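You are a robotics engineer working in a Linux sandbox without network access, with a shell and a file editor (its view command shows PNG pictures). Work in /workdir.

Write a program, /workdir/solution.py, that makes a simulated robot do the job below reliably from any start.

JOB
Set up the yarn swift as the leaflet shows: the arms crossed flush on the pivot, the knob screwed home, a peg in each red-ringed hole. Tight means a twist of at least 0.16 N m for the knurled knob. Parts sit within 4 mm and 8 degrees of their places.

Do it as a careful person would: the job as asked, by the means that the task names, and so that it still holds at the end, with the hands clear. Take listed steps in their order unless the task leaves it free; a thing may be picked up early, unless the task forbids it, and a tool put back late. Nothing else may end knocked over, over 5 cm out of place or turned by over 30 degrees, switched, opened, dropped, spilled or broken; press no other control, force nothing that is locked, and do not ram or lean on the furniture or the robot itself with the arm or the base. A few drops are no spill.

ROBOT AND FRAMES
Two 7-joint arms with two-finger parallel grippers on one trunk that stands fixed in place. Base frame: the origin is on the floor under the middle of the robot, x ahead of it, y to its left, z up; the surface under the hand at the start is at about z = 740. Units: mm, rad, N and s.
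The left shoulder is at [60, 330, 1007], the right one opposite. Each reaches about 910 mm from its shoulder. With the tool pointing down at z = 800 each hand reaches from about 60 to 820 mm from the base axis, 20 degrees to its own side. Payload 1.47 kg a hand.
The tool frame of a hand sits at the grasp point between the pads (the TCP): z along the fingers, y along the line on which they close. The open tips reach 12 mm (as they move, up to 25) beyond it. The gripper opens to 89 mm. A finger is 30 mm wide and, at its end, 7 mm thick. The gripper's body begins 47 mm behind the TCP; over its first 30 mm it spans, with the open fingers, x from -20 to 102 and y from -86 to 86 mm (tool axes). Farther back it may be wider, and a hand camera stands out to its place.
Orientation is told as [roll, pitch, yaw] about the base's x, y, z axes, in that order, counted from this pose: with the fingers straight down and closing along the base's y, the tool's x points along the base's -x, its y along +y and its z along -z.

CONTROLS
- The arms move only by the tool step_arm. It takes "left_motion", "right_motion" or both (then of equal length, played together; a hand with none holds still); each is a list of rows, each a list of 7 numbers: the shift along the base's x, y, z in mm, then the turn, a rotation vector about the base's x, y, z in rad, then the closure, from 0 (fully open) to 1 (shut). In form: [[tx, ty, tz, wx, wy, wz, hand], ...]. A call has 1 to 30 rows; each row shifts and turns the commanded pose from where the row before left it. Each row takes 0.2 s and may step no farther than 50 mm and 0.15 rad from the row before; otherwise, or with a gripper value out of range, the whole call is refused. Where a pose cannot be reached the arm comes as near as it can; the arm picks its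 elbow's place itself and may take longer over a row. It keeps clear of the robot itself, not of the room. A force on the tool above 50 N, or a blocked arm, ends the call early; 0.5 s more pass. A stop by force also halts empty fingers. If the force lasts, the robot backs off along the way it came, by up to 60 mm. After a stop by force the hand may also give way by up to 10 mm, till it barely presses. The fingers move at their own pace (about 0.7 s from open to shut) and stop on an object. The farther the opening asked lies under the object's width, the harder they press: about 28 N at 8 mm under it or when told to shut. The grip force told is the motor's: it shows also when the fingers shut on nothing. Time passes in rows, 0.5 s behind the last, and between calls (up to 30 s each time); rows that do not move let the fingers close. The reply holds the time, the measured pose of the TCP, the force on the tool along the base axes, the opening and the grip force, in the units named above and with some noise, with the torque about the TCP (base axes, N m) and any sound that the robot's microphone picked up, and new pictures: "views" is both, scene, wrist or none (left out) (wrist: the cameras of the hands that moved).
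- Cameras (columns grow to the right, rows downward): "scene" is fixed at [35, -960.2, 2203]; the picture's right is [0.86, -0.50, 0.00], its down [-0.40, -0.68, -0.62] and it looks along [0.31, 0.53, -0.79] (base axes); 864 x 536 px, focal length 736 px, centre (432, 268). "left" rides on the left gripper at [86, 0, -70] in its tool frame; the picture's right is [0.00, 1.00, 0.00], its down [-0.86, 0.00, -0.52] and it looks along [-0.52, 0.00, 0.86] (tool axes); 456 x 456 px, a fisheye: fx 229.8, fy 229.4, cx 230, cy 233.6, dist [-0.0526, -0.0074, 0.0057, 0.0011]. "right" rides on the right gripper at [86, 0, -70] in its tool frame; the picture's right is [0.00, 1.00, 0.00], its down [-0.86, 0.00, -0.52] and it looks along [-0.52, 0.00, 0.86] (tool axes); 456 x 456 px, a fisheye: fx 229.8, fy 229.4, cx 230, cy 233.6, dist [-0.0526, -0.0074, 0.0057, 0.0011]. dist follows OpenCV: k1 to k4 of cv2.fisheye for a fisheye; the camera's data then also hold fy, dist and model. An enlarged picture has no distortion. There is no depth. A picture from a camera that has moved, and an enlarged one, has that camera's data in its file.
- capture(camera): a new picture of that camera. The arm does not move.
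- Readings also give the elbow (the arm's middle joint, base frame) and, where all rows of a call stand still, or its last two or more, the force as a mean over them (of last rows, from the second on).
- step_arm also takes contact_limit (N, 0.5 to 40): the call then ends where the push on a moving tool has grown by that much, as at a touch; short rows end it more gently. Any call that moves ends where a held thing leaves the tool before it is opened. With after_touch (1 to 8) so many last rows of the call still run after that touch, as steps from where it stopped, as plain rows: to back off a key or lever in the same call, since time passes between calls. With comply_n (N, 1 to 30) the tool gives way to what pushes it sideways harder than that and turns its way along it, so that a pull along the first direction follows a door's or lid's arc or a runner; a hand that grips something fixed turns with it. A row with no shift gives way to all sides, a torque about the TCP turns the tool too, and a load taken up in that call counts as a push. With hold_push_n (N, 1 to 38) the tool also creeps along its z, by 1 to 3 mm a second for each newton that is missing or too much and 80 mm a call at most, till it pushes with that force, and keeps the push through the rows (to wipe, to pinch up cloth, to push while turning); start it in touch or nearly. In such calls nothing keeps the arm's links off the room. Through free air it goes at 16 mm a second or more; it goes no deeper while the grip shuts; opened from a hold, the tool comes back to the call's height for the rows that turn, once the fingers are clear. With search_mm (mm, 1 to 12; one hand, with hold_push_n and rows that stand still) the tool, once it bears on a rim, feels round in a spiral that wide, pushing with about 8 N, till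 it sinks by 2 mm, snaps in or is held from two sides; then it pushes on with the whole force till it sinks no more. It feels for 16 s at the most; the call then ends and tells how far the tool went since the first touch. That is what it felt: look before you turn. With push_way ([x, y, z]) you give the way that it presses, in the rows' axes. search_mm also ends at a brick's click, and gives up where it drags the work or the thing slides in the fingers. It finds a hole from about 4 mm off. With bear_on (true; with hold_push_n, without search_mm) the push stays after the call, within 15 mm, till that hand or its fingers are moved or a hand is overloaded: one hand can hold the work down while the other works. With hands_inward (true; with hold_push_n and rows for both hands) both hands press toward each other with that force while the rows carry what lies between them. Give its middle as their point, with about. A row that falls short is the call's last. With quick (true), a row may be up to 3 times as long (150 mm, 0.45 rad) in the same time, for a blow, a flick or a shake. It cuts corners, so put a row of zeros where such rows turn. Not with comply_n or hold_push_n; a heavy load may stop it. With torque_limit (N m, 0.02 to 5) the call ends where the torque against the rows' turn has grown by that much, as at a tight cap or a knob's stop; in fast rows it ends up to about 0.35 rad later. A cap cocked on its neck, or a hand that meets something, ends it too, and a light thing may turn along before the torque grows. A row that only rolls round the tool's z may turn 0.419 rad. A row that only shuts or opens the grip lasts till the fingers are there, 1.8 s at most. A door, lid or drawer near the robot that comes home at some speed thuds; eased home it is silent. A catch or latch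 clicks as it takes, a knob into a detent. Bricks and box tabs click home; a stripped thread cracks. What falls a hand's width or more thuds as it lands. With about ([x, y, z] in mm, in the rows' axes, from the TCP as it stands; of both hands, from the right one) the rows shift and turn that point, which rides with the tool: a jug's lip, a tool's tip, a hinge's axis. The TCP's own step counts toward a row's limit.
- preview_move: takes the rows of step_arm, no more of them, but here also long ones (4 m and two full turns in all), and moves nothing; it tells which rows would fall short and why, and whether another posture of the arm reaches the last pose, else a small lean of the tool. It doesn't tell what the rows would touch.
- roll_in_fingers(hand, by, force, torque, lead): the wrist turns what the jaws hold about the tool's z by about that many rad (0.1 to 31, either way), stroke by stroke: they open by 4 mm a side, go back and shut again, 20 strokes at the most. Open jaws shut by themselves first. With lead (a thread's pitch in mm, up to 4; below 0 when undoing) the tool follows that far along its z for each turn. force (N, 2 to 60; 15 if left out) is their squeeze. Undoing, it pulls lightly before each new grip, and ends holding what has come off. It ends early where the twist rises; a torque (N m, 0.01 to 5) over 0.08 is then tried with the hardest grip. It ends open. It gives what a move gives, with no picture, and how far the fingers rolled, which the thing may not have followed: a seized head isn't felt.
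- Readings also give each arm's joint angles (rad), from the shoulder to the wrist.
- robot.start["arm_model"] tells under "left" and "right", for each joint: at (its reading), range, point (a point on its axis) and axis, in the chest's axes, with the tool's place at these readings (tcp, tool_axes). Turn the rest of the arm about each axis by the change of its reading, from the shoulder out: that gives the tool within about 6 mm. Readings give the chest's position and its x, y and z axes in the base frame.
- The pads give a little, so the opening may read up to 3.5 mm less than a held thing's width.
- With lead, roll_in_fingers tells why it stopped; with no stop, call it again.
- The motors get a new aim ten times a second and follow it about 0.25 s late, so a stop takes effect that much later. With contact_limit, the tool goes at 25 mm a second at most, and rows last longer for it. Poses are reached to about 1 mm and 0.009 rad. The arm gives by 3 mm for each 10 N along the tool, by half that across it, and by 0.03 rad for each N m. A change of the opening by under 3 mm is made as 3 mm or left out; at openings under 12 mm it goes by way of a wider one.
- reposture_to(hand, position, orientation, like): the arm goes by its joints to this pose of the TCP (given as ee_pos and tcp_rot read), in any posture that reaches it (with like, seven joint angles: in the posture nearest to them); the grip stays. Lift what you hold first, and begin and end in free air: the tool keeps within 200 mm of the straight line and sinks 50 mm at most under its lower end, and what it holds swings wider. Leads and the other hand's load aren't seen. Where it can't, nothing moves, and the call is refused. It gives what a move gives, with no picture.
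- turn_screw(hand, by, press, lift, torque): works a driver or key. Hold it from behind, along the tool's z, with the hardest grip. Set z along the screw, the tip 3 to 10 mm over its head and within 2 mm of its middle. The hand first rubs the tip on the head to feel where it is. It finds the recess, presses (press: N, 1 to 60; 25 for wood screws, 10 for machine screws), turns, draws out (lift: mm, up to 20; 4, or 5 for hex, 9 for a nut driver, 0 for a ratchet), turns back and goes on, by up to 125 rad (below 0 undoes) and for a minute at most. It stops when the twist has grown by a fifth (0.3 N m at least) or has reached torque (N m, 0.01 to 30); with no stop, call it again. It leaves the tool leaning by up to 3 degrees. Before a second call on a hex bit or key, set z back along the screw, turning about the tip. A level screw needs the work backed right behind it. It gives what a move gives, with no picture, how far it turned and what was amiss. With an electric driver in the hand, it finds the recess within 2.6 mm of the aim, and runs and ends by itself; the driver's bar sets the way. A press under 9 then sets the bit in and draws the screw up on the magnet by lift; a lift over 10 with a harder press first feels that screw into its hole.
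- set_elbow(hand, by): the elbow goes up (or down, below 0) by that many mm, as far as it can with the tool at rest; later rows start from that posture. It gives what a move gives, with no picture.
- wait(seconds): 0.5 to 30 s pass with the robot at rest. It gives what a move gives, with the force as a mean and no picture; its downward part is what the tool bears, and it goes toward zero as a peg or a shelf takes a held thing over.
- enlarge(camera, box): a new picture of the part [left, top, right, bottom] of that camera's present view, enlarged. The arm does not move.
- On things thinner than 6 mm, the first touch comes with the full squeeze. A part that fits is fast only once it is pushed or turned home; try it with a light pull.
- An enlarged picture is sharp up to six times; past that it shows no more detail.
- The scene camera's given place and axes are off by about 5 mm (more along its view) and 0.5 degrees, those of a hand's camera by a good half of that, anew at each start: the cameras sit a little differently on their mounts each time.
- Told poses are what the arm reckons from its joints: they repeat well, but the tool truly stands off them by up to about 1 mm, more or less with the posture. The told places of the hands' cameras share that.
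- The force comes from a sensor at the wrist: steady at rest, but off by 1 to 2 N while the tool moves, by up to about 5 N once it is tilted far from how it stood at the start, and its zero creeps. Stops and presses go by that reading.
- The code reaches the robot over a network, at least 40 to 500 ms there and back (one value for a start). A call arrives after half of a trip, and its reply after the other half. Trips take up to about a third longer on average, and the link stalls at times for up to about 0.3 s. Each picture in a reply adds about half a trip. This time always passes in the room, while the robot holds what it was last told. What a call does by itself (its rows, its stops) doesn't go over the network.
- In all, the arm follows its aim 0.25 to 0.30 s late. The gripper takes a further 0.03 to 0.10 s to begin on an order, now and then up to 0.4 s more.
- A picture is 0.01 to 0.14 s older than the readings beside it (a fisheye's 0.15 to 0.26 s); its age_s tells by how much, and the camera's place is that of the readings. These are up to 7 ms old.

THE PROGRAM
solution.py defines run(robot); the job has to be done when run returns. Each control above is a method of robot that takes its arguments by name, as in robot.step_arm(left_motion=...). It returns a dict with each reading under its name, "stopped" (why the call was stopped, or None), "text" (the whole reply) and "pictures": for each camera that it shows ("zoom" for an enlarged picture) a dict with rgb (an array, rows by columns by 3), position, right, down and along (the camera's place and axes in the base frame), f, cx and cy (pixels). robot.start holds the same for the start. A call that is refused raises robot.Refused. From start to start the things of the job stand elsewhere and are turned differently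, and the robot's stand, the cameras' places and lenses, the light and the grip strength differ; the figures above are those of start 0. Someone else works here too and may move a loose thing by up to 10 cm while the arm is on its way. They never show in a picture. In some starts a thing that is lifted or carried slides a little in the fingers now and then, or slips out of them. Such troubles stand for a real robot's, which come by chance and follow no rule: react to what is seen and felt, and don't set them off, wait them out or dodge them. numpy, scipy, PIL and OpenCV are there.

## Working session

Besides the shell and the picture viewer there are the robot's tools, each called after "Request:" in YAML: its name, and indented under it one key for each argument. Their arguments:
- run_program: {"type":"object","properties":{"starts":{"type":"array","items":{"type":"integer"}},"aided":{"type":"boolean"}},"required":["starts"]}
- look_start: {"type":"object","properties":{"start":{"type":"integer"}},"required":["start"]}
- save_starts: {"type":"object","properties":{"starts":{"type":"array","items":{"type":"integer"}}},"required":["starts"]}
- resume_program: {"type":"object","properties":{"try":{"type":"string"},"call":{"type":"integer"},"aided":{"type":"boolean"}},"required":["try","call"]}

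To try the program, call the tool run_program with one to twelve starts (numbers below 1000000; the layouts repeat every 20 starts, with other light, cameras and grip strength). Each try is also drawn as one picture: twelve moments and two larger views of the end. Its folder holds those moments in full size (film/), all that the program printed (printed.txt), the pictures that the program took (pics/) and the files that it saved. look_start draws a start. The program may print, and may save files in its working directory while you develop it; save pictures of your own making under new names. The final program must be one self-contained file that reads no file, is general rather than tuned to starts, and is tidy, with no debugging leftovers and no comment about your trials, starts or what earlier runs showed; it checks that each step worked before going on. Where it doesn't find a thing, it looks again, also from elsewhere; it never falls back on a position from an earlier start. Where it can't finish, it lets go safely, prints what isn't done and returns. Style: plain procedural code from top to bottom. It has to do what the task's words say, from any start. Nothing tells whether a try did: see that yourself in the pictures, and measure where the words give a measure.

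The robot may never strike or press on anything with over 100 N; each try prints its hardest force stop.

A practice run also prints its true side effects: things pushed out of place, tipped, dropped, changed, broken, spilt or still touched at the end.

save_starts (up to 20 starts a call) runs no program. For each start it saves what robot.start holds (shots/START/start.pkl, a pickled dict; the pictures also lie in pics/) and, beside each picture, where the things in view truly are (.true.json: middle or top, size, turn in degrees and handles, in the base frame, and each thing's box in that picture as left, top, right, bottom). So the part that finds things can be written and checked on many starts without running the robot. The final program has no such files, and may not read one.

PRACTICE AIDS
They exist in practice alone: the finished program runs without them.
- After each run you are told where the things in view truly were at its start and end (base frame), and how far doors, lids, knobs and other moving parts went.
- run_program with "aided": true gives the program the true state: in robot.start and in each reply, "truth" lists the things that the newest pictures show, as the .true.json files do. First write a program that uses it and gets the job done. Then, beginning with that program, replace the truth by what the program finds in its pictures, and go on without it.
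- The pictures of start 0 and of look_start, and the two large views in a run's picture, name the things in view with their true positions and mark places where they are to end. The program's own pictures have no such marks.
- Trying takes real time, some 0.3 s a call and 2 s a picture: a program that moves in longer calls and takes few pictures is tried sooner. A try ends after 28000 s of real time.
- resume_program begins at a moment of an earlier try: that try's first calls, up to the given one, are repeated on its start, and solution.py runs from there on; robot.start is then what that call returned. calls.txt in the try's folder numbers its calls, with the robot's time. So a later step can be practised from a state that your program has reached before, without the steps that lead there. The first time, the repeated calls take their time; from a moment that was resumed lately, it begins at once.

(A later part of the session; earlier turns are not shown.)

```bash
cd /workdir/dev/src; cat 40_plan.py
```

```text
# ---------------------------------------------------------------- room to move

# Rough solids of each kind of thing: (round or square, height of the middle, half sizes).
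SOLIDS = {
    'base': [(True, 6, (82, 82, 6)), (True, 25, (32, 32, 25)), (True, 66, (4, 4, 16))],
    'knob': [(True, 11.5, (17, 17, 11.5))],
    'peg': [(True, 53, (11, 11, 53))],
    'holder': [(False, 3, (28, 27, 10))],
    'leaflet': [(False, 164, (60, 225, 180))],
    **dict.fromkeys(ARMS, [(False, 9, (180, 16, 9))]),
}

# The ways to grip a part: the tool's lean against the part's own upright, and how far along
# the part from the usual point. Most of them are for parts that have fallen.
SLANTS = (0.6, -0.6, 0.8, -0.8, -0.95, -1.57, 1.57)
GRIPS = {'knob': [(lean, 0) for lean in (0, 0.2, -0.3, 0.4, *SLANTS, -2.35, 2.35)],
         'peg': [(lean, 0) for lean in (0, 0.2, -0.3, 0.4)] + [(lean, drop) for drop in (0, 27, 47, 70) for lean in SLANTS],
         **dict.fromkeys(ARMS, [(lean, drop) for drop in (0, 50) for lean in (0, 0.2, -0.3, 0.4, 0.6, 0.8)])}
HOVER = 55.0

# Where each part is held (ahead, aside, up) while the camera looks past it at its seat.
LOOKOUT = {'knob': (-22, 0, 42), 'peg': (-10, 0, 34), **dict.fromkeys(ARMS, (0, 65, 46))}


def loose_parts(kind):
    return [part for part in state['loose'] if part['kind'] == kind]


def mounted_things(swift=None):
    return [(kind, (state['swift'] if swift is None else swift) @ seat) for kind, seat in state['mounted']]


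def things_about(without=None, swift=None):
    """Everything known to stand on the table, as (kind, pose)."""
    loose = [(part['kind'], part['pose']) for part in state['loose'] if part is not without]
    return mounted_things(swift) + loose + state['scenery']


def solids_of(things):
    solids = []
    for kind, pose in things:
        if kind == 'leaflet':
            pose = pose @ frame(axes=turn([0, np.arctan2(LEAFLET_DEPTH, LEAFLET_HEIGHT), 0])) @ frame([45, 0, 0])
        solids += [(is_round, pose @ frame(UP * middle), np.array(half, float)) for is_round, middle, half in SOLIDS[kind]]
    return solids


def gripper_balls(width):
    """Balls (x, y, z, radius) that cover the hand, the finger tips first."""
    tip, side = finger_reach(width), width / 2
    fingers = [(8, side + 5, tip - 8, 8), (-8, side + 5, tip - 8, 8), (0, side + 9, tip - 30, 16),
               (0, side + 16, -32, 20), (0, side + 20, -62, 22), (0, 25, -100, 42), (82, 12, -70, 26)]
    return np.array([(x, way * y, z, radius) for x, y, z, radius in fingers for way in (-1, 1)]
                    + [(50, 0, -80, 30), (0, 0, -155, 52), (0, 0, -225, 62)], float)


def part_balls(kind):
    if kind in ARMS:
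        return np.array([(x, y, 9, 11) for x in np.linspace(-172, 172, 21) for y in (-7, 7)], float)
    if kind == 'peg':
        return np.array([(0, 0, z, 11) for z in np.linspace(9, 97, 7)], float)
    return np.array([(0, 0, 13, 18) if kind == 'knob' else (0, 0, 32, 34)], float)


def room(poses, balls, solids):
    """The least gap between the solids and the balls, over all these poses of the balls' frame."""
    middles = np.array([to_world(pose, balls[:, :3]) for pose in poses])
    gap = 100.0
    for is_round, pose, half in solids:
        local = abs(to_local(pose, middles))
        if is_round:
            local[..., 0], local[..., 1] = np.hypot(local[..., 0], local[..., 1]), 0
        gap = min(gap, (np.linalg.norm(np.maximum(local - half, 0), axis=-1) - balls[:, 3]).min())
    return gap


def pose_cost(hand, pose, width, solids, floor, rise=HOVER):
    """How awkward it is to come down on a tool pose from above; infinite where it can't be done."""
    if pose[2, 2] > -0.5:
        return np.inf
    margin = min(reach_margin(hand, pose), reach_margin(hand, shifted(pose, UP * rise)))
    balls = gripper_balls(width)
    if margin < 0 or (to_world(pose, balls[4:, :3])[:, 2] - balls[4:, 3]).min() < floor + 2:
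        return np.inf
    solids = [solid for solid in solids if solid[1][2, 3] + abs(solid[1][2, :3]) @ solid[2] > floor + 1]
    gap = room([shifted(pose, UP * lift) for lift in np.linspace(0, rise, 4)], balls, solids)
    if gap < 1.5:
        return np.inf
    return 15 / (margin + 10) + 6 / (gap + 2) + 0.1 * abs(swing_and_twist(hand, pose)[1])


def spins(kind, pose):
    """The poses in which a part looks just the same."""
    if kind in ARMS:
        return [pose, spun(pose, np.pi)]
    if abs(pose[2, 2]) < 0.9:
        pose = spun(pose, bearing(-pose[2, :3]))
        return [pose, spun(pose, np.pi)]
    return [spun(pose, angle) for angle in np.arange(24) * np.pi / 12]


def grip_point(kind, drop):
    return GRIP_POINT[kind] - drop * (heading(0) if kind in ARMS else UP)


def grasp_pose(kind, pose, lean, drop=0):
    """The tool pose that takes a part in this way, the finger tips clear of what it rests on."""
    tip, point = finger_reach(GRIP_WIDTH[kind]), to_world(pose, grip_point(kind, drop))
    roll = roll_of(pose) if kind in ARMS else 0
    axes = pose[:3, :3] @ turn([-roll * np.pi / 2, 0, 0]) @ tool_axes(0, lean)
    point[2] += 15 * (roll % 2)
    tool = frame(point - (tip - 12) * axes[:, 2], axes)
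    corners = to_world(tool, [(x, y, tip - 3) for x in (-12, 12) for y in (-20, 20)])
    tool[2, 3] += max(0.0, lowest(kind, pose) + 5.5 - corners[:, 2].min())
    x, _, z = to_local(tool, point)
    return tool if abs(x) < 10 and z < tip - 2.5 and axes[2, 2] < -0.5 else None


def grasps_of(kind, pose, style):
    """All grasps of a part in one of its GRIPS, each with the like-looking pose that it belongs to."""
    return [(grasp, same) for same in spins(kind, pose) if (grasp := grasp_pose(kind, same, *style)) is not None]


def best_way(part, seat, things):
    """The handiest way to bring a part to its seat, as (cost, hand, grasp pose, style of grip)."""
    kind, solids = part['kind'], solids_of(things)
    floor, best = lowest(kind, part['pose']), (np.inf, None, None, None)
    overhead = solids_of([(other, pose) for other, pose in things if other in ARMS and lowest(other, pose) > floor + 15])
    if room([shifted(part['pose'], UP * lift) for lift in (20, 40, 60)], part_balls(kind), overhead) < 2:
        return best
    for (lean, drop), hand in itertools.product(GRIPS[kind], HANDS):
        extra = 2 * abs(lean) + drop / 80 + 1.5 * (drop > 0) + 0.3 * (hand != state['busy'])
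        if extra < best[0]:
            grasps = grasps_of(kind, part['pose'], (lean, drop))
            costs = [extra + pose_cost(hand, grasp, OPENING[kind], solids, floor) for grasp, _ in grasps]
            for index in np.argsort(costs)[:2]:
                grasp, pose = grasps[index]
                hold = np.linalg.inv(grasp) @ pose
                if costs[index] < best[0]:
                    cost = costs[index] + best_put(hand, kind, hold, seat, solids)[0]
                    best = (cost, hand, grasp, (lean, drop)) if cost < best[0] else best
    return best


def best_put(hand, kind, hold, seat, solids):
    """The handiest tool pose that sets a held part in its seat, and its cost."""
    options = []
    for pose in spins(kind, seat):
        tool = pose @ np.linalg.inv(hold)
        cost = pose_cost(hand, tool, OPENING[kind], solids, lowest(kind, seat))
        if kind == 'peg':
            cost += 0.3 * abs(unit(tool[:2, 0]) @ unit(seat[:2, 3] - state['swift'][:2, 3]))
        options.append((cost, tool))
    return min(options, key=lambda option: option[0])


def cross_room(swift, kinds, without=None):
    """The gap between these arms, seated on a swift, and the things round it."""
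    around = [(part['kind'], part['pose']) for part in state['loose'] if part is not without] + state['scenery']
    return room([swift @ SEATS[kind] for kind in kinds], part_balls(ARMS[0]), solids_of(around))


def plan_step(kind, seat, swift):
    """The handiest way to bring a loose part of this kind to a seat on the swift, and that part."""
    options = [((np.inf, None, None, None), None)]
    for part in loose_parts(kind):
        if kind not in ARMS or cross_room(swift, [kind], part) > -2:
            options.append((best_way(part, swift @ seat, things_about(part, swift)), part))
    return min(options, key=lambda option: option[0][0])


def hand_balls(hand):
    """Balls that cover the hand and what it holds."""
    balls, held = gripper_balls(state['width'][hand]), state['held'].get(hand)
    if not held:
        return balls
    own = part_balls(held['kind'])
    return np.vstack([balls, np.c_[to_world(held['hold'], own[:, :3]), own[:, 3]]])


def lookout(hand, put, solids):
    """A tool pose beside and above the one that seats the held part, from which the camera sees past it."""
    options, offset = [], LOOKOUT[state['held'][hand]['kind']]
    for side, rise in itertools.product((-1, 1), (1, 1.65)):
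        stand = shifted(put, turn(UP * bearing(put[:3, 0])) @ np.multiply(offset, (1, side, rise)))
        gap = room([stand] + poses_between(hand, stand, at_height(put, stand[2, 3]), 4), hand_balls(hand), solids)
        cost = 10 * max(0, 8 - gap) + 2 * max(0, 10 - reach_margin(hand, stand)) + 20 * rise
        options.append((cost + apart(stand, state['aim'][hand]) / 30, stand))
    return min(options, key=lambda option: option[0])[1]


def plan_route(hand, goal):
    """Way points to a tool pose: up only as far as need be, across, and down."""
    start, balls, solids = state['aim'][hand], hand_balls(hand), solids_of(things_about())
    solids.append((False, frame(UP * (TABLE - 50)), np.array([3000, 3000, 50])))
    floor = min(start[2, 3], goal[2, 3]) if hand in state['held'] or apart(start, goal) < 130 else TABLE + 190
    inward = unit((state['shoulder'][hand] - (start[:3, 3] + goal[:3, 3]) / 2) * [1, 1, 0])
    choices = itertools.product((0, 15, 35, 60, 100, 150, 210, -30, -60), (0, 90, 180, -90), (0, 50))
    ends, best = min(8.0, room([start, goal], balls, solids) - 0.5), (-np.inf, None)
    for lift, detour, tuck in sorted(choices, key=lambda choice: abs(choice[0]) + 0.4 * abs(choice[1]) + 2 * choice[2]):
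        low, high = (shifted(at_height(pose, max(pose[2, 3], floor + lift)), tuck * inward) for pose in (start, goal))
        middle = shifted(poses_between(hand, low, high, 2, wrist_twist(hand))[0], detour * inward)
        way = [low] + poses_between(hand, low, middle, 10, wrist_twist(hand)) + poses_between(hand, middle, high, 10)
        if tuck:
            way += poses_between(hand, start, low, 4) + poses_between(hand, goal, high, 4)
        margin = min(room(way, balls, solids) - ends, min(reach_margin(hand, pose) for pose in way[1:]) + 8)
        if margin > best[0]:
            best = (margin, [low] + [middle] * (detour != 0) + [high, goal])
        if margin >= 0:
            break
    if best[0] < -6:
        raise Trouble('no clear way for the hand')
    return best[1]


def backed(pose):
    """A tool pose drawn back along the fingers."""
    return pose @ frame(-UP * 80)


def meeting(giver, taker, hold):
    """Where one hand can pass an upside-down arm to the other, both level and facing each other.
    Gives the two tool poses; `hold` is how the taker is to have the arm."""
    solids, (low, high), options = solids_of(things_about()), state['field'], []
    side = turn([np.pi / 2 if taker == 'right' else -np.pi / 2, 0, 0])
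    for x, y, angle in itertools.product(np.arange(380, 640, 40), np.arange(-240, 300, 40), np.linspace(-0.6, 0.6, 5)):
        arm = frame([x, y, TABLE + 215], turn(UP * angle) @ side)
        poses = {giver: arm @ np.linalg.inv(state['held'][giver]['hold']), taker: arm @ np.linalg.inv(hold)}
        margin = min(reach_margin(hand, pose) for hand in HANDS for pose in (poses[hand], backed(poses[hand])))
        if margin > 20:
            gap = min(room([arm], part_balls(ARMS[0]), solids), room(poses.values(), gripper_balls(60), solids))
            stray = np.linalg.norm(arm[:2, 3] - np.clip(arm[:2, 3], low + 40, high))
            options += [(stray + 3 * abs(angle) - min(margin, 90) - min(gap, 40), poses[giver], poses[taker])] * bool(gap > 15)
    if not options:
        raise Trouble('the hands have no room to meet')
    return min(options, key=lambda option: option[0])[1:]


def roomiest_cross():
    """The swift, turned so that its cross will leave the most room for all the steps."""
    best = (np.inf, state['swift'])
    for angle in np.arange(0, np.pi, np.pi / 24):
        swift = spun(state['swift'], angle)
        cost = 30 / (max(cross_room(swift, ARMS), 0) + 0.3)
        for index, kind in enumerate(ARMS + ('knob',)):
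            arms = [(arm, swift @ SEATS[arm]) for arm in ARMS[:index]]
            for part in loose_parts(kind):
                things = [thing for thing in things_about(part) if thing[0] not in ARMS[:index]] + arms
                cost += min(best_way(part, swift @ SEATS[kind], things)[0], 20) if cost < best[0] else 0
        best = min(best, (cost, swift), key=lambda option: option[0])
    return best[1]


def lifting_cost(kind, swift):
    """How awkward it is to lift a loose part of this kind at all."""
    return min(best_way(part, part['pose'], things_about(part, swift))[0] for part in loose_parts(kind))


def helpful_spin(kind, seat):
    """An angle by which the mounted cross can be spun to bring a seat in reach or to uncover a part."""
    arms, options = [arm for arm in ARMS if is_mounted(arm)], [(np.inf, 0)]
    covered = not np.isfinite(lifting_cost(kind, state['swift']))
    for way in (-1, 1) if arms else ():
        least = min(4.0, cross_room(state['swift'], arms) - 1)
        for angle in way * np.arange(0.15, np.pi, 0.15):
            swift = spun(state['swift'], angle)
            if cross_room(swift, arms) < least:
                break
            options.append((plan_step(kind, seat, swift)[0][0] + abs(angle), angle))
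            if covered:
                options.append((lifting_cost(kind, swift) + 3 + abs(angle), angle))
    cost, angle = min(options)
    if not np.isfinite(cost):
        raise Trouble(f'no hand can bring the {kind} to its place')
    return angle


def resting_places(kind, pose):
    """Free poses on the table for a part, the nearest first. A turned part that is not upright is laid on its side."""
    axes = turn(UP * bearing(pose[:3, 0]))
    if kind in ARMS:
        axes = axes @ turn([roll_of(pose) * np.pi / 2, 0, 0])
    elif pose[2, 2] < 0.9:
        axes = turn([0, np.pi / 2 - 0.037 * (kind == 'peg'), 0])
    rest = frame(-axes @ GRIP_POINT[kind], axes)
    rest = shifted(rest, UP * (TABLE - lowest(kind, rest)))
    solids, (low, high) = solids_of(things_about()), state['field']
    spots = [np.array([x, y, 0]) for x in np.arange(low[0], high[0], 45) for y in np.arange(low[1], high[1], 45)]
    for spot in sorted(spots, key=lambda spot: np.linalg.norm(spot - pose[:3, 3])):
        for angle in (0, 0.8, -0.8, 1.6, -1.6, 2.4, -2.4, np.pi)[:1 if axes[2, 2] > 0.9 and kind not in ARMS else 8]:
            place = shifted(circled(rest, np.zeros(3), angle), spot)
            if room([place], part_balls(kind), solids) > 30:
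                yield place


def handy_places(part, seat):
    """Free poses on the table from which a part can be brought to its seat; an arm lies right side up in them."""
    kind, things = part['kind'], things_about(part)
    pose = rolled(part['pose'], -roll_of(part['pose'])) if kind in ARMS else part['pose']
    for place in itertools.islice(resting_places(kind, pose), 600):
        if best_way(dict(part, pose=place), state['swift'] @ seat, things)[0] < 4.5:
            yield place
```

```bash
cd /workdir/dev/src; cat 50_look.py
```

```text
# ---------------------------------------------------------------- moving about

def check_hold(hand, stop=None):
    held = state['held'].get(hand)
    if held and (read(hand, 'width') < held['width'] - 9 or 'left the tool' in (stop or '')):
        del state['held'][hand]
        raise Trouble(f'the {held["kind"]} slipped out of the fingers')


def go(hand, *goals, **options):
    """A move through free air: whatever stops it is trouble."""
    stop = move(hand, *goals, **options)
    check_hold(hand, stop)
    if stop:
        raise Trouble(f'the {hand} hand was stopped: {stop}')


def sink(hand, goal, step, force):
    """Go gently to a pose, or until the hand meets something. Tells whether it got there."""
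    stop = move(hand, goal, step=step, rest=0, contact_limit=force)
    check_hold(hand, stop)
    return stop is None


def steer(hand, goal, point=(0, 0, 0), within=0.35):
    """Correct the aim until a point of the tool stands, by the readings, where the goal has it."""
    for attempt in range(6):
        here = tool_pose(hand)
        miss, skew = to_world(goal, point) - to_world(here, point), turn_vector(goal[:3, :3] @ here[:3, :3].T)
        state['aim'][hand] = here
        if np.linalg.norm(miss * [1, 1, 0.4]) < within + 0.08 * attempt and np.linalg.norm(skew) < 0.008:
            return
        go(hand, goal if np.linalg.norm(skew) > 0.006 else shifted(here, miss), step=8)


def travel(hand, goal):
    """Take a hand to a pose round all that stands in the way, with the other hand parked."""
    if state['busy'] not in (None, hand):
        park(state['busy'])
    state['busy'], state['aim'][hand] = hand, tool_pose(hand)
    go(hand, *plan_route(hand, goal), step=25 if hand in state['held'] else 40)


def park(hand):
    state['aim'][hand] = tool_pose(hand)
    go(hand, *plan_route(hand, park_pose(hand)), step=40)
    level_elbow(hand)
    if state['busy'] == hand:
        state['busy'] = None


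def vantage(hand, point, distance, twist):
    """A free pose from which the hand's camera sees a point from this distance, or None."""
    solids = solids_of(things_about())
    for lean in (0, 0.25, 0.5, 0.75):
        axes = tool_axes(bearing(point - state['shoulder'][hand]) + twist, lean)
        pose = frame(point - axes @ (state['mount'][hand][:3, 3] + distance * unit(np.array([-0.25, 0, 1]))), axes)
        if pose_cost(hand, pose, state['width'][hand], solids, TABLE, 10) < 1.5:
            return pose
    return None


# ---------------------------------------------------------------- knowing where things are

# The least scores of a thing in wide views, and the least share of its edges in a close-up.
ENOUGH = {'base': 0.5, 'cross': 0.5, 'dark arm': 0.5, 'pale arm': 0.55, 'knob': 0.6, 'peg': 0.78,
          'lying peg': 0.5, 'leaflet': 0.5}
GOOD_FIT = {'base': 0.62, 'dark arm': 0.74, 'pale arm': 0.74, 'knob': 0.55, 'peg': 0.65}
COUNT = {'dark arm': 1, 'pale arm': 1, 'peg': 4, 'knob': 1}

# How a part may be found, and on what height above the table: the usual way first.
LOOKS = {'knob': [('knob', 0), ('knob', 15), ('knob', 72)],
         'peg': [('peg', HOLDER_FLOOR), ('peg', 55), ('lying peg', 0), ('lying peg', 15), ('lying peg', 68)],
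         **{kind: [(kind, floor) for floor in (0, 13, 28, HUB_TOP, 68)] for kind in ARMS}}
LYING_PEG = frame([97, 0, 7.4], turn([0, 0.037 - np.pi / 2, 0]))


def is_mounted(kind):
    return any(kind == other for other, _ in state['mounted'])


def missing(kind):
    return COUNT[kind] - len(loose_parts(kind)) - sum(kind == other for other, _ in state['mounted'])


def note_swift(views, middle, reach):
    """Find the base, or the cross on it, in wide views. Tells whether it was found."""
    kind = 'cross' if is_mounted('dark arm') else 'base'
    score, pose = find(views, kind, middle, reach)[0]
    if score < ENOUGH[kind]:
        return False
    angle = bearing(state['swift'][:3, 0])
    angle += wrap(bearing(pose[:3, 0]) - angle, np.pi) * (kind != 'base')
    state['swift'] = frame([*pose[:2, 3], TABLE], turn(UP * angle))
    return True


def note_parts(views, kind, middle, reach):
    """Find the missing parts of a kind in wide views: standing as usual, or else in any way."""
    while missing(kind):
        known, options = [thing for thing in things_about() if thing[0] not in ('holder', 'leaflet')], []
        for look, floor in LOOKS[kind]:
            area = (state['swift'][:2, 3], 190) if floor > 30 else (middle, reach)
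            for score, pose in find(views, look, *area, 3, floor, known):
                score -= 0.15 * sum(np.linalg.norm(pose[:3, 3] - place) < 20 for place in state['false leads'])
                score -= 0.001 * np.linalg.norm(pose[:2, 3] - np.clip(pose[:2, 3], *state['field']))
                if score > ENOUGH[look]:
                    options.append((score, look, floor, pose))
            if options and options[0][0] > 0.9:
                break
        if not options:
            return
        _, look, floor, pose = max(options, key=lambda option: option[0])
        fallen = (look, floor) != LOOKS[kind][0] or kind != 'peg' and state['disturbed']
        state['loose'].append({'kind': kind, 'pose': pose @ LYING_PEG if look == 'lying peg' else pose,
                               'lead': pose[:3, 3], 'fallen': fallen})


def note_holder():
    """The pegs' holder lies round those that stand as usual; it is kept until they show that it has moved."""
    places = [part['pose'] for part in loose_parts('peg') if not part['fallen']]
    known = [pose for kind, pose in state['scenery'] if kind == 'holder']
    if any(all(apart(place, pose) > 15 for pose in known) for place in places):
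        row = max((one[:3, 3] - other[:3, 3] for one in places for other in places), key=np.linalg.norm)
        axes = turn(UP * bearing(row)) if row.any() or not known else known[0][:3, :3]
        state['scenery'] = [thing for thing in state['scenery'] if thing[0] != 'holder']
        state['scenery'] += [('holder', frame(place[:3, 3], axes)) for place in places]


def survey(views):
    """Sweep both cameras high over the table, adding to the views, and find everything anew."""
    middle, reach = [560, 100], [420, 750]
    for radius, lean in ((400, 0.4), (470, 0.5), (330, 0.1)):
        for hand, side in zip(HANDS, (1, -1)):
            for azimuth in side * np.linspace(0.6, -0.6, 5):
                travel(hand, high_pose(hand, azimuth, radius, lean))
                views.append(capture(hand))
        if not note_swift(views, middle, reach):
            continue
        state['loose'] = []
        for kind in COUNT:
            note_parts(views, kind, middle, reach)
        if not any(missing(kind) for kind in COUNT):
            break
    if not note_swift(views, state['swift'][:2, 3], 30):
        raise Trouble('the base was not found')
    for score, pose in find(views, 'leaflet', middle, reach, 3):
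        if score > ENOUGH['leaflet'] and all(kind != 'leaflet' or apart(pose, known) > 30 for kind, known in state['scenery']):
            state['scenery'].append(('leaflet', pose))
    note_holder()


def look_around(point, hand):
    """Wide views of a place from three sides."""
    point, views = np.array([*point[:2], TABLE]), []
    for twists in ((0.8, 0.4), (0.0,), (-0.8, -0.4)):
        poses = [pose for twist in twists if (pose := vantage(hand, point, 350, twist)) is not None]
        if poses:
            travel(hand, poses[0])
            views.append(capture(hand))
    return views


def find_swift_again(hand):
    views = look_around(state['swift'][:3, 3], hand)
    if not (views and note_swift(views, state['swift'][:3, 3], 150)):
        raise Trouble('the swift was not found again')
    return views


def best_fit(view, kind, guesses, pivot, others=()):
    """The best pose from fitting several (guess, spread), or None where none meets enough edges."""
    fits = [fit(view, kind, guess, spread, pivot, others) + (spread,) for guess, spread in guesses]
    pose, share, spread = max(fits, key=lambda option: option[1])
    if share < 0.8:
        pose, share = max((pose, share), fit(view, kind, pose, spread, pivot, others), key=lambda option: option[1])
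    return pose if share > GOOD_FIT[kind] else None


def inspect(hand, kind, pose, spread, spot=None, also=()):
    """Measure a resting thing in a close-up of one spot of it; `also` are further (guess, spread).
    Gives its pose or None, and the view."""
    if spot is None:
        spot = UP * {'base': HUB_TOP, 'knob': 15, 'peg': 80}.get(kind, ARM_HEIGHT)
    half = np.array({'base': (48, 48, 30), 'knob': (26, 26, 10), 'peg': (18, 18, 35)}.get(kind, (42, 30, 0))) + 15 * bool(also)
    corners = [spot + half * (x, y, z) for x, y in ((1, 0), (-1, 0), (0, 1), (0, -1)) for z in (-1, 1)]
    view = close_up(hand, to_world(pose, corners))
    others = [(other, place) for other, place in mounted_things() if other != kind and other != 'peg']
    if view['held']:
        others.append((view['held']['kind'], view['tool'] @ view['held']['hold']))
    return best_fit(view, kind, [(pose, spread), *also], spot, others), view


def fallen_poses(kind, pose):
    """Further (guess, spread) for a part that may have fallen and come to rest in some odd way."""
    if kind in ARMS:
        return [(rolled(pose @ frame([x, 0, 0], turn([0, pitch, 0])), quarters), [8, 6, 6, 0.08, 0.06, 0.06])
                for x in (-15, 0, 15) for pitch in (-0.2, 0, 0.2) for quarters in range(4)]
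    if kind == 'peg':
        head = np.array(GRIP_POINT[kind])
        return [(nudged(pose, np.array([0, 0, 0, 0, pitch, 0]), head), [6, 5, 5, 0.06, 0.08, 0])
                for pitch in (-0.3, -0.15, 0, 0.15, 0.3)]
    attitudes = [np.eye(3), turn([np.pi, 0, 0])] + [turn(heading(angle) * np.pi / 2) for angle in np.arange(12) * np.pi / 6]
    poses = [frame(to_world(pose, GRIP_POINT[kind]) - axes @ GRIP_POINT[kind], axes) for axes in attitudes]
    return [(shifted(other, UP * (lowest(kind, pose) - lowest(kind, other))), [5, 5, 5, 0.15, 0.15, 0]) for other in poses]


def inspect_hold(hand):
    """Measure how the part sits in the fingers. Tells whether it could be made out."""
    held = state['held'][hand]
    kind, pose = held['kind'], tool_pose(hand) @ held['hold']
    spots = {'knob': [(x, y, 12) for x in (-27, 27) for y in (-22, 22)],
             'peg': [(x, 0, z) for x in (-16, 16) for z in (-4, PEG_LENGTH)]}.get(kind, [(-25, 0, 18), (60, 0, 18)])
    view = close_up(hand, to_world(pose, spots))
    pose = spun(pose, 0 if kind in ARMS else bearing(to_local(frame(axes=pose[:3, :3]), view['tool'][:3, 1])) - np.pi / 2)
    for slack, pitches in ((1, [0]), (2.5, [0, -0.15, 0.15]), (3, [-0.5, -0.3, 0.3, 0.5])):
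        spread = [2.5 * slack, 0.7, 2 * slack, 0.007 * slack, 0.03 * slack, 0.01 * (kind in ARMS)]
        guesses = [(nudged(pose, np.array([0, 0, 0, 0, pitch, 0]), held['point']), spread) for pitch in pitches]
        found = best_fit(view, kind, guesses, held['point'])
        if found is not None:
            held['hold'] = np.linalg.inv(view['tool']) @ found
            return True
    return False


def calibrate_on(hand, kind, pose):
    """Learn how the hand's camera sits from views of one thing with the wrist turned three ways, and correct
    the thing's pose. Nothing is learnt if the thing is out of reach, is not seen well or does not stay still."""
    spot = UP * (HUB_TOP if kind == 'base' else PROFILES[kind][-1][1] if kind in PROFILES else ARM_HEIGHT)
    point, found, views, places = to_world(pose, spot), pose, [], []
    stands = [[stand for twist in twists if (stand := vantage(hand, point, 165, twist)) is not None]
              for twists in ((1.4, 1.0, 0.6), (0.0,), (-1.4, -1.0, -0.6))]
    if not all(stands):
        return
    for stand, *_ in stands:
        travel(hand, stand)
        found, view = inspect(hand, kind, found, [5, 5, 4, 0.004, 0.004, 0.03 * (kind in ARMS)])
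        if found is None:
            return
        views.append(view)
        places.append(to_world(found, spot))
    error, miss = camera_error(views, places, point[2])
    if miss < 0.9:
        state['camera error'][hand] = error
        state['calibrated'].add(hand)
        pose[:2, 3] = (view['told'] @ error @ np.linalg.inv(view['pose']) @ found)[:2, 3]


def calibrate(hand):
    """Unless it is known, learn how the hand's camera sits: on the base, or else on a loose part."""
    parts = [(part['kind'], part['pose']) for part in state['loose'] if not part['fallen']]
    for kind, pose in [('base', state['swift'])] + parts:
        if hand not in state['calibrated']:
            calibrate_on(hand, kind, pose)


def examine(part):
    """Measure from close by how a part lies that may have fallen; forget it if it isn't there."""
    kind, middle = part['kind'], to_world(part['pose'], part_balls(part['kind'])[:, :3].mean(0))
    hands = sorted(HANDS, key=lambda hand: hand != state['busy'])
    stands = [(hand, stand) for hand in hands for twist in (0, 0.9, -0.9)
              if (stand := vantage(hand, middle, 170, twist)) is not None]
    for hand, stand in stands[:3]:
        calibrate(hand)
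        travel(hand, stand)
        pose, _ = inspect(hand, kind, part['pose'], [4, 4, 3, 0.02, 0.02, 0.03], also=fallen_poses(kind, part['pose']))
        if pose is not None:
            return part.update(pose=pose, fallen=False)
    state['false leads'].append(part['lead'])
    state['loose'] = [other for other in state['loose'] if other is not part]


def ring_seats():
    """The seats of the pegs: on each half of each arm, the hole with the most red round it."""
    views, seats, rings = find_swift_again(state['busy']), [], {kind: [] for kind in ARMS}
    patch = np.array([(x, y, 0) for x in np.arange(-12, 13, 2) for y in np.arange(-12, 13, 2)])
    for kind in ARMS:
        for way in (-1, 1):
            grid = to_world(state['swift'] @ SEATS[kind], [patch + (way * hole, 0, 0) for hole in PEG_HOLES])
            red = top_view(views, grid[..., :2], HUB_TOP + ARM_HEIGHT)[..., COLOURS.index('reddish')]
            red = np.sort(np.nan_to_num(red), 1)[:, -30:].mean(1)
            if red.max() < np.sort(red)[-2] + 0.15:
                raise Trouble('the red rings could not be made out')
            rings[kind].append(way * PEG_HOLES[np.argmax(red)])
            seats.append(SEATS[kind] @ frame([rings[kind][-1], 0, ARM_HEIGHT - PEG_TIP]))
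    state['rings'] = rings
    return seats
```

```bash
cd /workdir/dev/src; cat 60_job.py
```

```text
# ---------------------------------------------------------------- handling parts

# For each part: the heights above its seat at which it is lined up before a narrow place.
GATES = {'dark arm': (34.5,), 'pale arm': (25.5, 11.5), 'knob': (8.5,), 'peg': (16.5,)}


def grip(hand, kind, width):
    if abs(set_fingers(hand, 0) + 1 - width) > 3:
        raise Trouble(f'the fingers did not close on the {kind}')


def come_down(hand, goal, height):
    """Bring the open fingers down to a pose, the last stretch lined up and gently."""
    go(hand, shifted(goal, UP * height), step=15)
    steer(hand, shifted(goal, UP * height), within=0.6)
    if not sink(hand, goal, 4, 5) and tool_pose(hand)[2, 3] > goal[2, 3] + 2.5:
        raise Trouble('the fingers met something on their way down')


def let_go(hand):
    """Open the fingers and draw them off, upward along their faces."""
    held = state['held'].pop(hand, None)
    set_fingers(hand, held['width'] + 17 if held else max(state['width'][hand], OPENING['knob']))
    aim = state['aim'][hand]
    if aim[2, 3] < TABLE + 200:
        go(hand, shifted(aim, HOVER * unit(UP - aim[2, 1] * aim[:3, 1])), step=12)


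def pick_up(part, hand, grasp, style):
    """Measure a part from above and take it. Gives False instead if it lies otherwise than was planned for."""
    kind = part['kind']
    calibrate(hand)
    state['width'][hand] = OPENING[kind]
    travel(hand, shifted(grasp, UP * HOVER))
    tilt = 0.015 if kind == 'peg' else 0.004
    pose, _ = inspect(hand, kind, part['pose'], [4, 4, 2, tilt, tilt, 0.03 * (kind in ARMS)])
    if pose is None:
        state['false leads'].append(part['lead'])
        raise Trouble(f'the {kind} is not where it was seen')
    part['pose'] = pose
    near = [(np.linalg.norm(other - grasp, axis=0) @ [50, 50, 50, 1], other, same) for other, same in grasps_of(kind, pose, style)]
    change, grasp, pose = min(near, key=lambda option: option[0], default=(np.inf, None, None))
    if change > 18:
        return False
    come_down(hand, grasp, 28)
    width = ARM_HEIGHT if kind in ARMS and roll_of(pose) % 2 else PEG_SHAFT if kind == 'peg' and style[1] else GRIP_WIDTH[kind]
    grip(hand, kind, width)
    state['loose'] = [other for other in state['loose'] if other is not part]
    state['held'][hand] = {'kind': kind, 'hold': np.linalg.inv(tool_pose(hand)) @ pose, 'from': pose,
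                           'point': grip_point(kind, style[1]), 'width': width}
    go(hand, shifted(state['aim'][hand], UP * (45 if kind in ARMS else 25)), step=8)
    return True


def lower_in(hand, put, slack=2.5):
    """Lower the held part through its narrow places. Tells whether it came to bear at the height of its seat."""
    held = state['held'][hand]
    height = tool_pose(hand)[2, 3] - put[2, 3]
    gates = GATES[held['kind']]
    gates = gates[max(0, sum(gate > height for gate in gates) - 1):]
    go(hand, at_height(state['aim'][hand], put[2, 3] + max(height, gates[0])), shifted(put, UP * gates[0]), step=10)
    for gate, below in zip(gates, gates[1:] + (-9,)):
        steer(hand, shifted(put, UP * gate), held['hold'][:3, 3])
        if not sink(hand, shifted(state['aim'][hand], UP * (below - gate)), 1.5, 4):
            return -6 < tool_pose(hand)[2, 3] - put[2, 3] < slack
    return False


def wiggle_in(hand, put):
    """Lead a part that has caught on an edge round a small spiral, pushing lightly. Tells whether it sank to its seat."""
    start = state['aim'][hand]
    spiral = [shifted(start, min(angle / 3, 1.8) * heading(angle)) for angle in np.linspace(0.6, 5 * np.pi, 25)]
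    stop = play(hand, spiral + [start] * 5, hold_push_n=3, push_way=[0, 0, -1])
    state['aim'][hand] = tool_pose(hand)
    check_hold(hand, stop)
    return abs(tool_pose(hand)[2, 3] - put[2, 3]) < 3


def put_down(hand, places):
    """Set the held part down on the first of these places that takes it, and let it go. Gives that place."""
    held, solids = state['held'][hand], solids_of(things_about())
    slack = 14 if held['kind'] in ARMS else 4
    puts = ((*best_put(hand, held['kind'], held['hold'], place, solids), place) for place in places)
    for _, put, place in itertools.islice((option for option in puts if np.isfinite(option[0])), 4):
        travel(hand, shifted(put, UP * 40))
        if lower_in(hand, put, slack) or lower_in(hand, put, slack):
            let_go(hand)
            return place
        go(hand, shifted(put, UP * 40), step=12)
    raise Trouble(f'there is no place to put the {held["kind"]} down')


def hand_over(giver):
    """Pass an upside-down arm to the other hand, which then has it right side up. Gives that hand."""
    held, taker = state['held'][giver], HANDS[giver == 'left']
    hold = np.linalg.inv(grasp_pose(held['kind'], np.eye(4), 0, -84))
    give, take = meeting(giver, taker, hold)
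    travel(giver, give)
    steer(giver, give, within=1.0)
    state['width'][taker], state['aim'][taker] = 60.0, tool_pose(taker)
    try:
        go(taker, *plan_route(taker, backed(take)))
        steer(taker, backed(take), within=1.0)
        set_fingers(giver, 0)
        check_hold(giver)
        if not sink(taker, take, 5, 4):
            raise Trouble('the fingers met something on their way to the arm')
        grip(taker, held['kind'], ARM_WIDTH)
        state['held'] = {taker: dict(held, hold=hold, **{'from': rolled(held['from'], 2)})}
        state['busy'] = taker
    finally:
        idle = HANDS[state['busy'] == 'left']
        set_fingers(idle, 60.0)
        go(idle, backed(state['aim'][idle]), step=12)
        park(idle)
    return taker


def relay(kind, seat):
    """Move a part to a place on the table from where it can be brought to its seat, righting an arm on the way.
    Tells whether there is such a place."""
    for part in loose_parts(kind):
        things, roll = things_about(part), roll_of(part['pose']) if kind in ARMS else 0
        lifting = best_way(part, part['pose'], things)
        for place in handy_places(part, seat) if np.isfinite(lifting[0]) else ():
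            target = rolled(place, 0.55) if roll % 2 else place
            cost, hand, grasp, style = lifting if roll == 2 else best_way(part, target, things)
            if cost > 10:
                continue
            if pick_up(part, hand, grasp, style):
                if roll == 2:
                    hand = hand_over(hand)
                place = put_down(hand, handy_places(part, seat) if roll == 2 else [target])
                state['disturbed'] = True
                note_parts(look_around(place[:3, 3], hand), kind, place[:2, 3], 130)
            return True
    return False


def spin_cross(angle):
    """Straddle an arm with open fingers and lead the cross round its pivot."""
    middle, width, options = state['swift'][:3, 3], 56.0, []
    solids, fixed = solids_of(things_about()), solids_of(things_about()[len(state['mounted']):])
    for arm, x, lean, hand in itertools.product(filter(is_mounted, ARMS), (-165, -100, -62, 62, 100, 165), (0, 0.4, -0.4), HANDS):
        sweep = angle + np.sign(angle) * (width - ARM_WIDTH) / 2 / abs(x)
        for pose in spins(arm, state['swift'] @ SEATS[arm]):
            grasp = grasp_pose(arm, pose, lean, GRIP_POINT[arm][0] - x)
            costs = [pose_cost(hand, circled(grasp, middle, share * sweep), width, fixed if share else solids, pose[2, 3])
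                     for share in (0, 0.5, 1)]
            options.append((sum(costs) + 3 * abs(lean) + 60 / abs(x), hand, grasp, sweep))
    cost, hand, grasp, sweep = min(options, key=lambda option: option[0])
    if not np.isfinite(cost):
        raise Trouble('the cross is out of reach')
    state['width'][hand] = width
    travel(hand, shifted(grasp, UP * HOVER))
    come_down(hand, grasp, 28)
    circle_hand(hand, middle, sweep, 0.03, contact_limit=6)
    let_go(hand)
    state['swift'] = spun(state['swift'], angle)
    find_swift_again(hand)


def fetch(kind, seat):
    """Pick up a loose part of this kind in a way that suits its seat, making room first if need be. Gives the hand."""
    for _ in range(12):
        for part in loose_parts(kind):
            if part['fallen']:
                examine(part)
        if not loose_parts(kind):
            raise Trouble(f'no loose {kind} was found')
        (cost, hand, grasp, style), part = plan_step(kind, seat, state['swift'])
        if np.isfinite(cost):
            if pick_up(part, hand, grasp, style):
                return hand
        elif not relay(kind, seat):
            spin_cross(np.clip(helpful_spin(kind, seat), -0.7, 0.7))
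    raise Trouble(f'the {kind} could not be picked up')


def lined_up(kind, hold, seat, tool):
    """The tool pose near this one that has the held part right in its seat."""
    part = tool @ hold
    if kind in ARMS:
        return max(spins(kind, seat), key=lambda pose: pose[:3, 0] @ part[:3, 0]) @ np.linalg.inv(hold)
    return frame(seat[:3, 3], turn(swing_between(part[:3, 2], UP)) @ part[:3, :3]) @ np.linalg.inv(hold)


def measure_swift(hand, kind, seat):
    """The swift's pose from a close-up of what bears this seat, or None."""
    if kind == 'peg':
        bed = min(ARMS, key=lambda arm: abs(to_local(SEATS[arm], seat[:3, 3])[1]))
        spot = to_local(SEATS[bed], seat[:3, 3]) + UP * PEG_TIP
    else:
        bed, spot = 'dark arm' if kind == 'pale arm' else 'base', None
    bed_seat = SEATS.get(bed, np.eye(4))
    spread = [4, 4, 1, 0.004, 0.004, 0] if bed == 'base' else [4, 4, 2, 0.012, 0.012, 0.04]
    found, _ = inspect(hand, bed, state['swift'] @ bed_seat, spread, spot)
    return None if found is None else found @ np.linalg.inv(bed_seat)


def sight_seat(hand, seat):
    """Hold the part beside its seat and measure both. Gives the tool pose that seats it."""
    held = state['held'][hand]
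    kind = held['kind']
    for attempt in range(6):
        solids = solids_of(things_about())
        cost, put = best_put(hand, kind, held['hold'], state['swift'] @ seat, solids)
        if not np.isfinite(cost) or kind in ARMS and cross_room(state['swift'], [kind]) < -4:
            raise Trouble(f'the place of the {kind} is blocked or out of reach')
        travel(hand, lookout(hand, put, solids))
        if not inspect_hold(hand):
            if attempt > 1:
                break
            continue
        swift = measure_swift(hand, kind, seat)
        if swift is None:
            find_swift_again(hand)
            if kind == 'dark arm':
                state['swift'] = roomiest_cross()
            continue
        shift = apart(swift @ seat, state['swift'] @ seat)
        state['swift'] = frame([*swift[:2, 3], TABLE], turn(UP * bearing(swift[:3, 0])))
        seated = lined_up(kind, held['hold'], swift @ seat, tool_pose(hand))
        if shift < 10 and np.linalg.norm(seated[:3, 2] - put[:3, 2]) < 0.1:
            return seated
    raise Trouble(f'the {kind} and its place could not be made out')


def set_in(hand, seat):
    """Set the held part in its seat, tapping round the measured place if it doesn't go in at once."""
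    kind = state['held'][hand]['kind']
    for attempt in range(4):
        put = sight_seat(hand, seat)
        go(hand, at_height(put, state['aim'][hand][2, 3]), step=15)
        taps = [0.4 * attempt * heading(attempt + 2 * np.pi * tap / 6) for tap in range(6 * (attempt > 1 and kind not in ARMS))]
        for offset in [np.zeros(3)] * 2 + taps:
            if lower_in(hand, shifted(put, offset)) or kind in ARMS and wiggle_in(hand, put):
                return
        go(hand, at_height(state['aim'][hand], put[2, 3] + LOOKOUT[kind][2]), step=8)
    raise Trouble(f'the {kind} would not go in')


def sits_right(hand, kind, seat, within=3.5):
    """Whether a close-up, from where the hand is or else from another side, shows the part in its seat."""
    pose, tilt = state['swift'] @ seat, 0.03 if kind == 'peg' else 0.012
    for twist in (None, 0.7, -0.7):
        if twist and (stand := vantage(hand, to_world(pose, UP * GRIP_POINT[kind][2]), 190, twist)) is not None:
            travel(hand, stand)
        found, _ = inspect(hand, kind, pose, [3, 3, 3, tilt, tilt, 0.03 * (kind in ARMS)])
        if found is not None:
            return abs(found[2, 3] - pose[2, 3]) < within and apart(found, pose) < 18 and found[2, 2] > np.cos(0.1)
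    return False


# ---------------------------------------------------------------- the knob

TIGHT, CLEAR_OF_KNOB, KNOB_HOME = 0.22, 44.0, frame(UP * THREAD_FOOT)


def circle_hand(hand, middle, angle, pace, **options):
    """Circle the hand round an upright axis, `pace` rad a row. Tells why it stopped, or None."""
    start, count = state['aim'][hand], int(np.ceil(abs(angle) / pace))
    return play(hand, [circled(start, middle, angle * (row + 1) / count) for row in range(count)], **options)


def roll_hand(hand, middle, angle, **options):
    """Turn the hand round the knob: an upright hand only needs to roll. Tells why it stopped, or None."""
    start, count = state['aim'][hand], int(np.ceil(abs(angle) / 0.3))
    if start[2, 2] > -0.999:
        return circle_hand(hand, middle, angle, 0.13, **options)
    return play(hand, [spun(start, -angle * (row + 1) / count) for row in range(count)], **options)


def free_turn(hand, pose, middle, way, solids):
    """How far the hand can circle round the knob from this pose, one way."""
    angle = 0.0
    while angle < 2.2:
        if pose_cost(hand, circled(pose, middle, way * (angle + 0.15)), OPENING['knob'], solids, middle[2], 0) == np.inf:
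            break
        angle += 0.15
    return angle


def knob_stroke(middle):
    """The hand and grasp with the longest stroke round the knob, and how far it can turn back and ahead."""
    solids = solids_of([thing for thing in things_about() if thing[0] not in ('knob', 'base')])
    options = []
    for hand, lean in itertools.product(HANDS, (0, 0.2, 0.4, 0.6)):
        grasp = grasp_pose('knob', spun(frame(middle), bearing(middle - state['shoulder'][hand])), lean)
        if np.isfinite(pose_cost(hand, grasp, OPENING['knob'], solids, middle[2])):
            back, ahead = (free_turn(hand, grasp, middle, way, solids) for way in (1, -1))
            merit = back + ahead - 3 * lean + 0.2 * (hand == state['busy']) + (hand in state['calibrated'])
            if back + ahead > 0.5:
                options.append((merit, hand, grasp, back, ahead))
    if not options:
        raise Trouble('the knob is out of reach')
    return max(options, key=lambda option: option[0])[1:]


def knob_twist(hand, middle):
    """The torque with which the knob resists a clockwise turn."""
    lever = (tool_pose(hand)[:3, 3] - middle) / 1000
    return read(hand, 'torque')[2] + np.cross(lever, read(hand, 'wrist_force'))[2]


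def tighten(hand, middle, span):
    """Turn the knob on in small steps and let it go. Tells whether its twist reached the mark."""
    play(hand, [state['aim'][hand]] * 2)
    zero, twists = knob_twist(hand, middle), [0.0]
    grip(hand, 'knob', GRIP_WIDTH['knob'])
    while twists[-1] < TIGHT and 0.06 * len(twists) < min(span, 0.9):
        play(hand, [circled(state['aim'][hand], middle, -0.06)] * 2)
        twists.append(knob_twist(hand, middle) - zero)
    set_fingers(hand, CLEAR_OF_KNOB)
    return twists[-1] >= TIGHT or min(twists[-3:]) > 0.185


def screw_home():
    """Turn the knob down stroke by stroke until it bears on the arms, then tighten it."""
    seat = (state['swift'] @ KNOB_HOME)[:3, 3] + UP * 2
    hand, grasp, back, ahead = knob_stroke(seat)
    state['width'][hand] = OPENING['knob']
    travel(hand, shifted(grasp, UP * HOVER))
    found, _ = inspect(hand, 'knob', frame(seat + UP * 2), [3, 3, 4, 0.004, 0.004, 0])
    if found is None:
        raise Trouble('the knob was not seen on its stud')
    middle = np.array([*found[:2, 3], seat[2]])
    start, span = circled(shifted(grasp, middle - seat), middle, back), back + ahead
    go(hand, shifted(start, UP * HOVER))
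    come_down(hand, start, 35)
    start, bears = state['aim'][hand], False
    for _ in range(int(9 * 2 * np.pi / span) + 4):
        if not bears:
            grip(hand, 'knob', GRIP_WIDTH['knob'])
            bears = roll_hand(hand, middle, -span, torque_limit=0.08) is not None
            set_fingers(hand, CLEAR_OF_KNOB)
        elif tighten(hand, middle, span):
            break
        else:
            bears = False
        turned = wrap(bearing(start[:3, 0]) - bearing(state['aim'][hand][:3, 0]) - span / 2) + span / 2
        roll_hand(hand, middle, turned)
        steer(hand, start, within=0.8)
    else:
        raise Trouble('the knob would not get tight')
    let_go(hand)
    if not sits_right(hand, 'knob', KNOB_HOME, within=2.5):
        raise Trouble('the knob is not down on the arms')


# ---------------------------------------------------------------- the job

ATTEMPTS = 6


def free_hand(hand):
    """Put down what the hand holds, best where it came from, and draw the hand off."""
    state['aim'][hand] = tool_pose(hand)
    if hand not in state['held']:
        return let_go(hand)
    kind, origin = state['held'][hand]['kind'], state['held'][hand]['from']
    if state['aim'][hand][2, 3] < TABLE + 200:
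        go(hand, shifted(state['aim'][hand], UP * 25), step=8)
    inspect_hold(hand)
    others = solids_of([thing for thing in things_about() if thing[0] != 'holder'])
    home = [origin] * bool(origin[2, 2] > 0.995 and origin[2, 3] < TABLE + 10 and room([origin], part_balls(kind), others) > 8)
    put_down(hand, itertools.chain(home, resting_places(kind, origin)))


def recover():
    """After trouble: empty the hand, and look where everything is now."""
    views, state['disturbed'] = [], True
    if hand := state['busy']:
        place = tool_pose(hand)[:3, 3]
        free_hand(hand)
        level_elbow(hand)
        views = look_around(place, hand)
    survey(views)


def persist(step, *arguments):
    """Do a step; after trouble, look afresh and try it again."""
    for attempt in range(ATTEMPTS):
        try:
            if attempt:
                recover()
            return step(*arguments)
        except (Trouble, state['robot'].Refused) as trouble:
            print(f'Trouble: {trouble}.')
    raise Trouble(f'still in trouble after {ATTEMPTS} attempts')


def get_ready():
    """Park the hands, find everything, and learn how the cameras sit."""
    for hand in HANDS:
        aside = park_pose(hand)
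        go(hand, at_height(state['aim'][hand], aside[2, 3]),
           circled(aside, aside[:3, 3], np.clip(wrist_twist(hand), -2, 2)), aside)
        level_elbow(hand)
    state['busy'] = None
    survey([])
    places = np.array([pose[:2, 3] for kind, pose in things_about() if kind != 'leaflet'])
    state['field'] = places.min(0), places.max(0)
    for hand in HANDS[::-1]:
        calibrate(hand)


def mount(kind, seat):
    """Fetch a part, set it in its seat, let it go and see that it sits right."""
    if kind == 'dark arm':
        state['swift'] = roomiest_cross()
    hand = fetch(kind, seat)
    set_in(hand, seat)
    let_go(hand)
    if not sits_right(hand, kind, seat):
        raise Trouble(f'the {kind} does not sit right')
    state['mounted'].append((kind, seat))


def empty_seats(seats):
    """The pegs' seats that are still to be filled, those farthest from the loose pegs first."""
    empty = [seat for seat in seats if not any(seat is taken for _, taken in state['mounted'])]
    return sorted(empty, key=lambda seat: -sum(apart(state['swift'] @ seat, part['pose']) for part in loose_parts('peg')))


def check_pegs(seats):
    """Look whether all the pegs still stand; strike off those that don't."""
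    hand = state['busy']
    views = find_swift_again(hand)
    for seat in seats:
        score, _ = find(views, 'peg', (state['swift'] @ seat)[:2, 3], 9, floor=seat[2, 3])[0]
        if score < ENOUGH['peg'] and not sits_right(hand, 'peg', seat):
            state['mounted'] = [entry for entry in state['mounted'] if entry[1] is not seat]


def clear_hands():
    """Leave nothing in the hands and park them."""
    for _ in range(3):
        try:
            if hand := state['busy']:
                free_hand(hand)
                park(hand)
            return
        except (Trouble, state['robot'].Refused) as trouble:
            print(f'Trouble: {trouble}.')
            if hand in state['held']:
                move(hand, at_height(state['aim'][hand], TABLE), step=4, contact_limit=3)
                state['held'].pop(hand)


def run(robot):
    connect(robot)
    try:
        persist(get_ready)
        for kind in ARMS + ('knob',):
            persist(mount, kind, SEATS[kind])
        persist(screw_home)
        state['tight'] = True
        seats = persist(ring_seats)
        for _ in range(3):
            for seat in empty_seats(seats):
                persist(mount, 'peg', seat)
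            persist(check_pegs, seats)
            if not empty_seats(seats):
                break
    except Trouble as trouble:
        print(f'Giving up: {trouble}.')
    clear_hands()
    kinds = [kind for kind, _ in state['mounted']]
    undone = [f'{COUNT[kind] - kinds.count(kind)} {kind} not in place' for kind in COUNT if kinds.count(kind) < COUNT[kind]]
    undone += ['the knob not tightened'] * (not state['tight'])
    print('Not done: ' + ', '.join(undone) + '.' if undone else 'The yarn swift is set up.')
```

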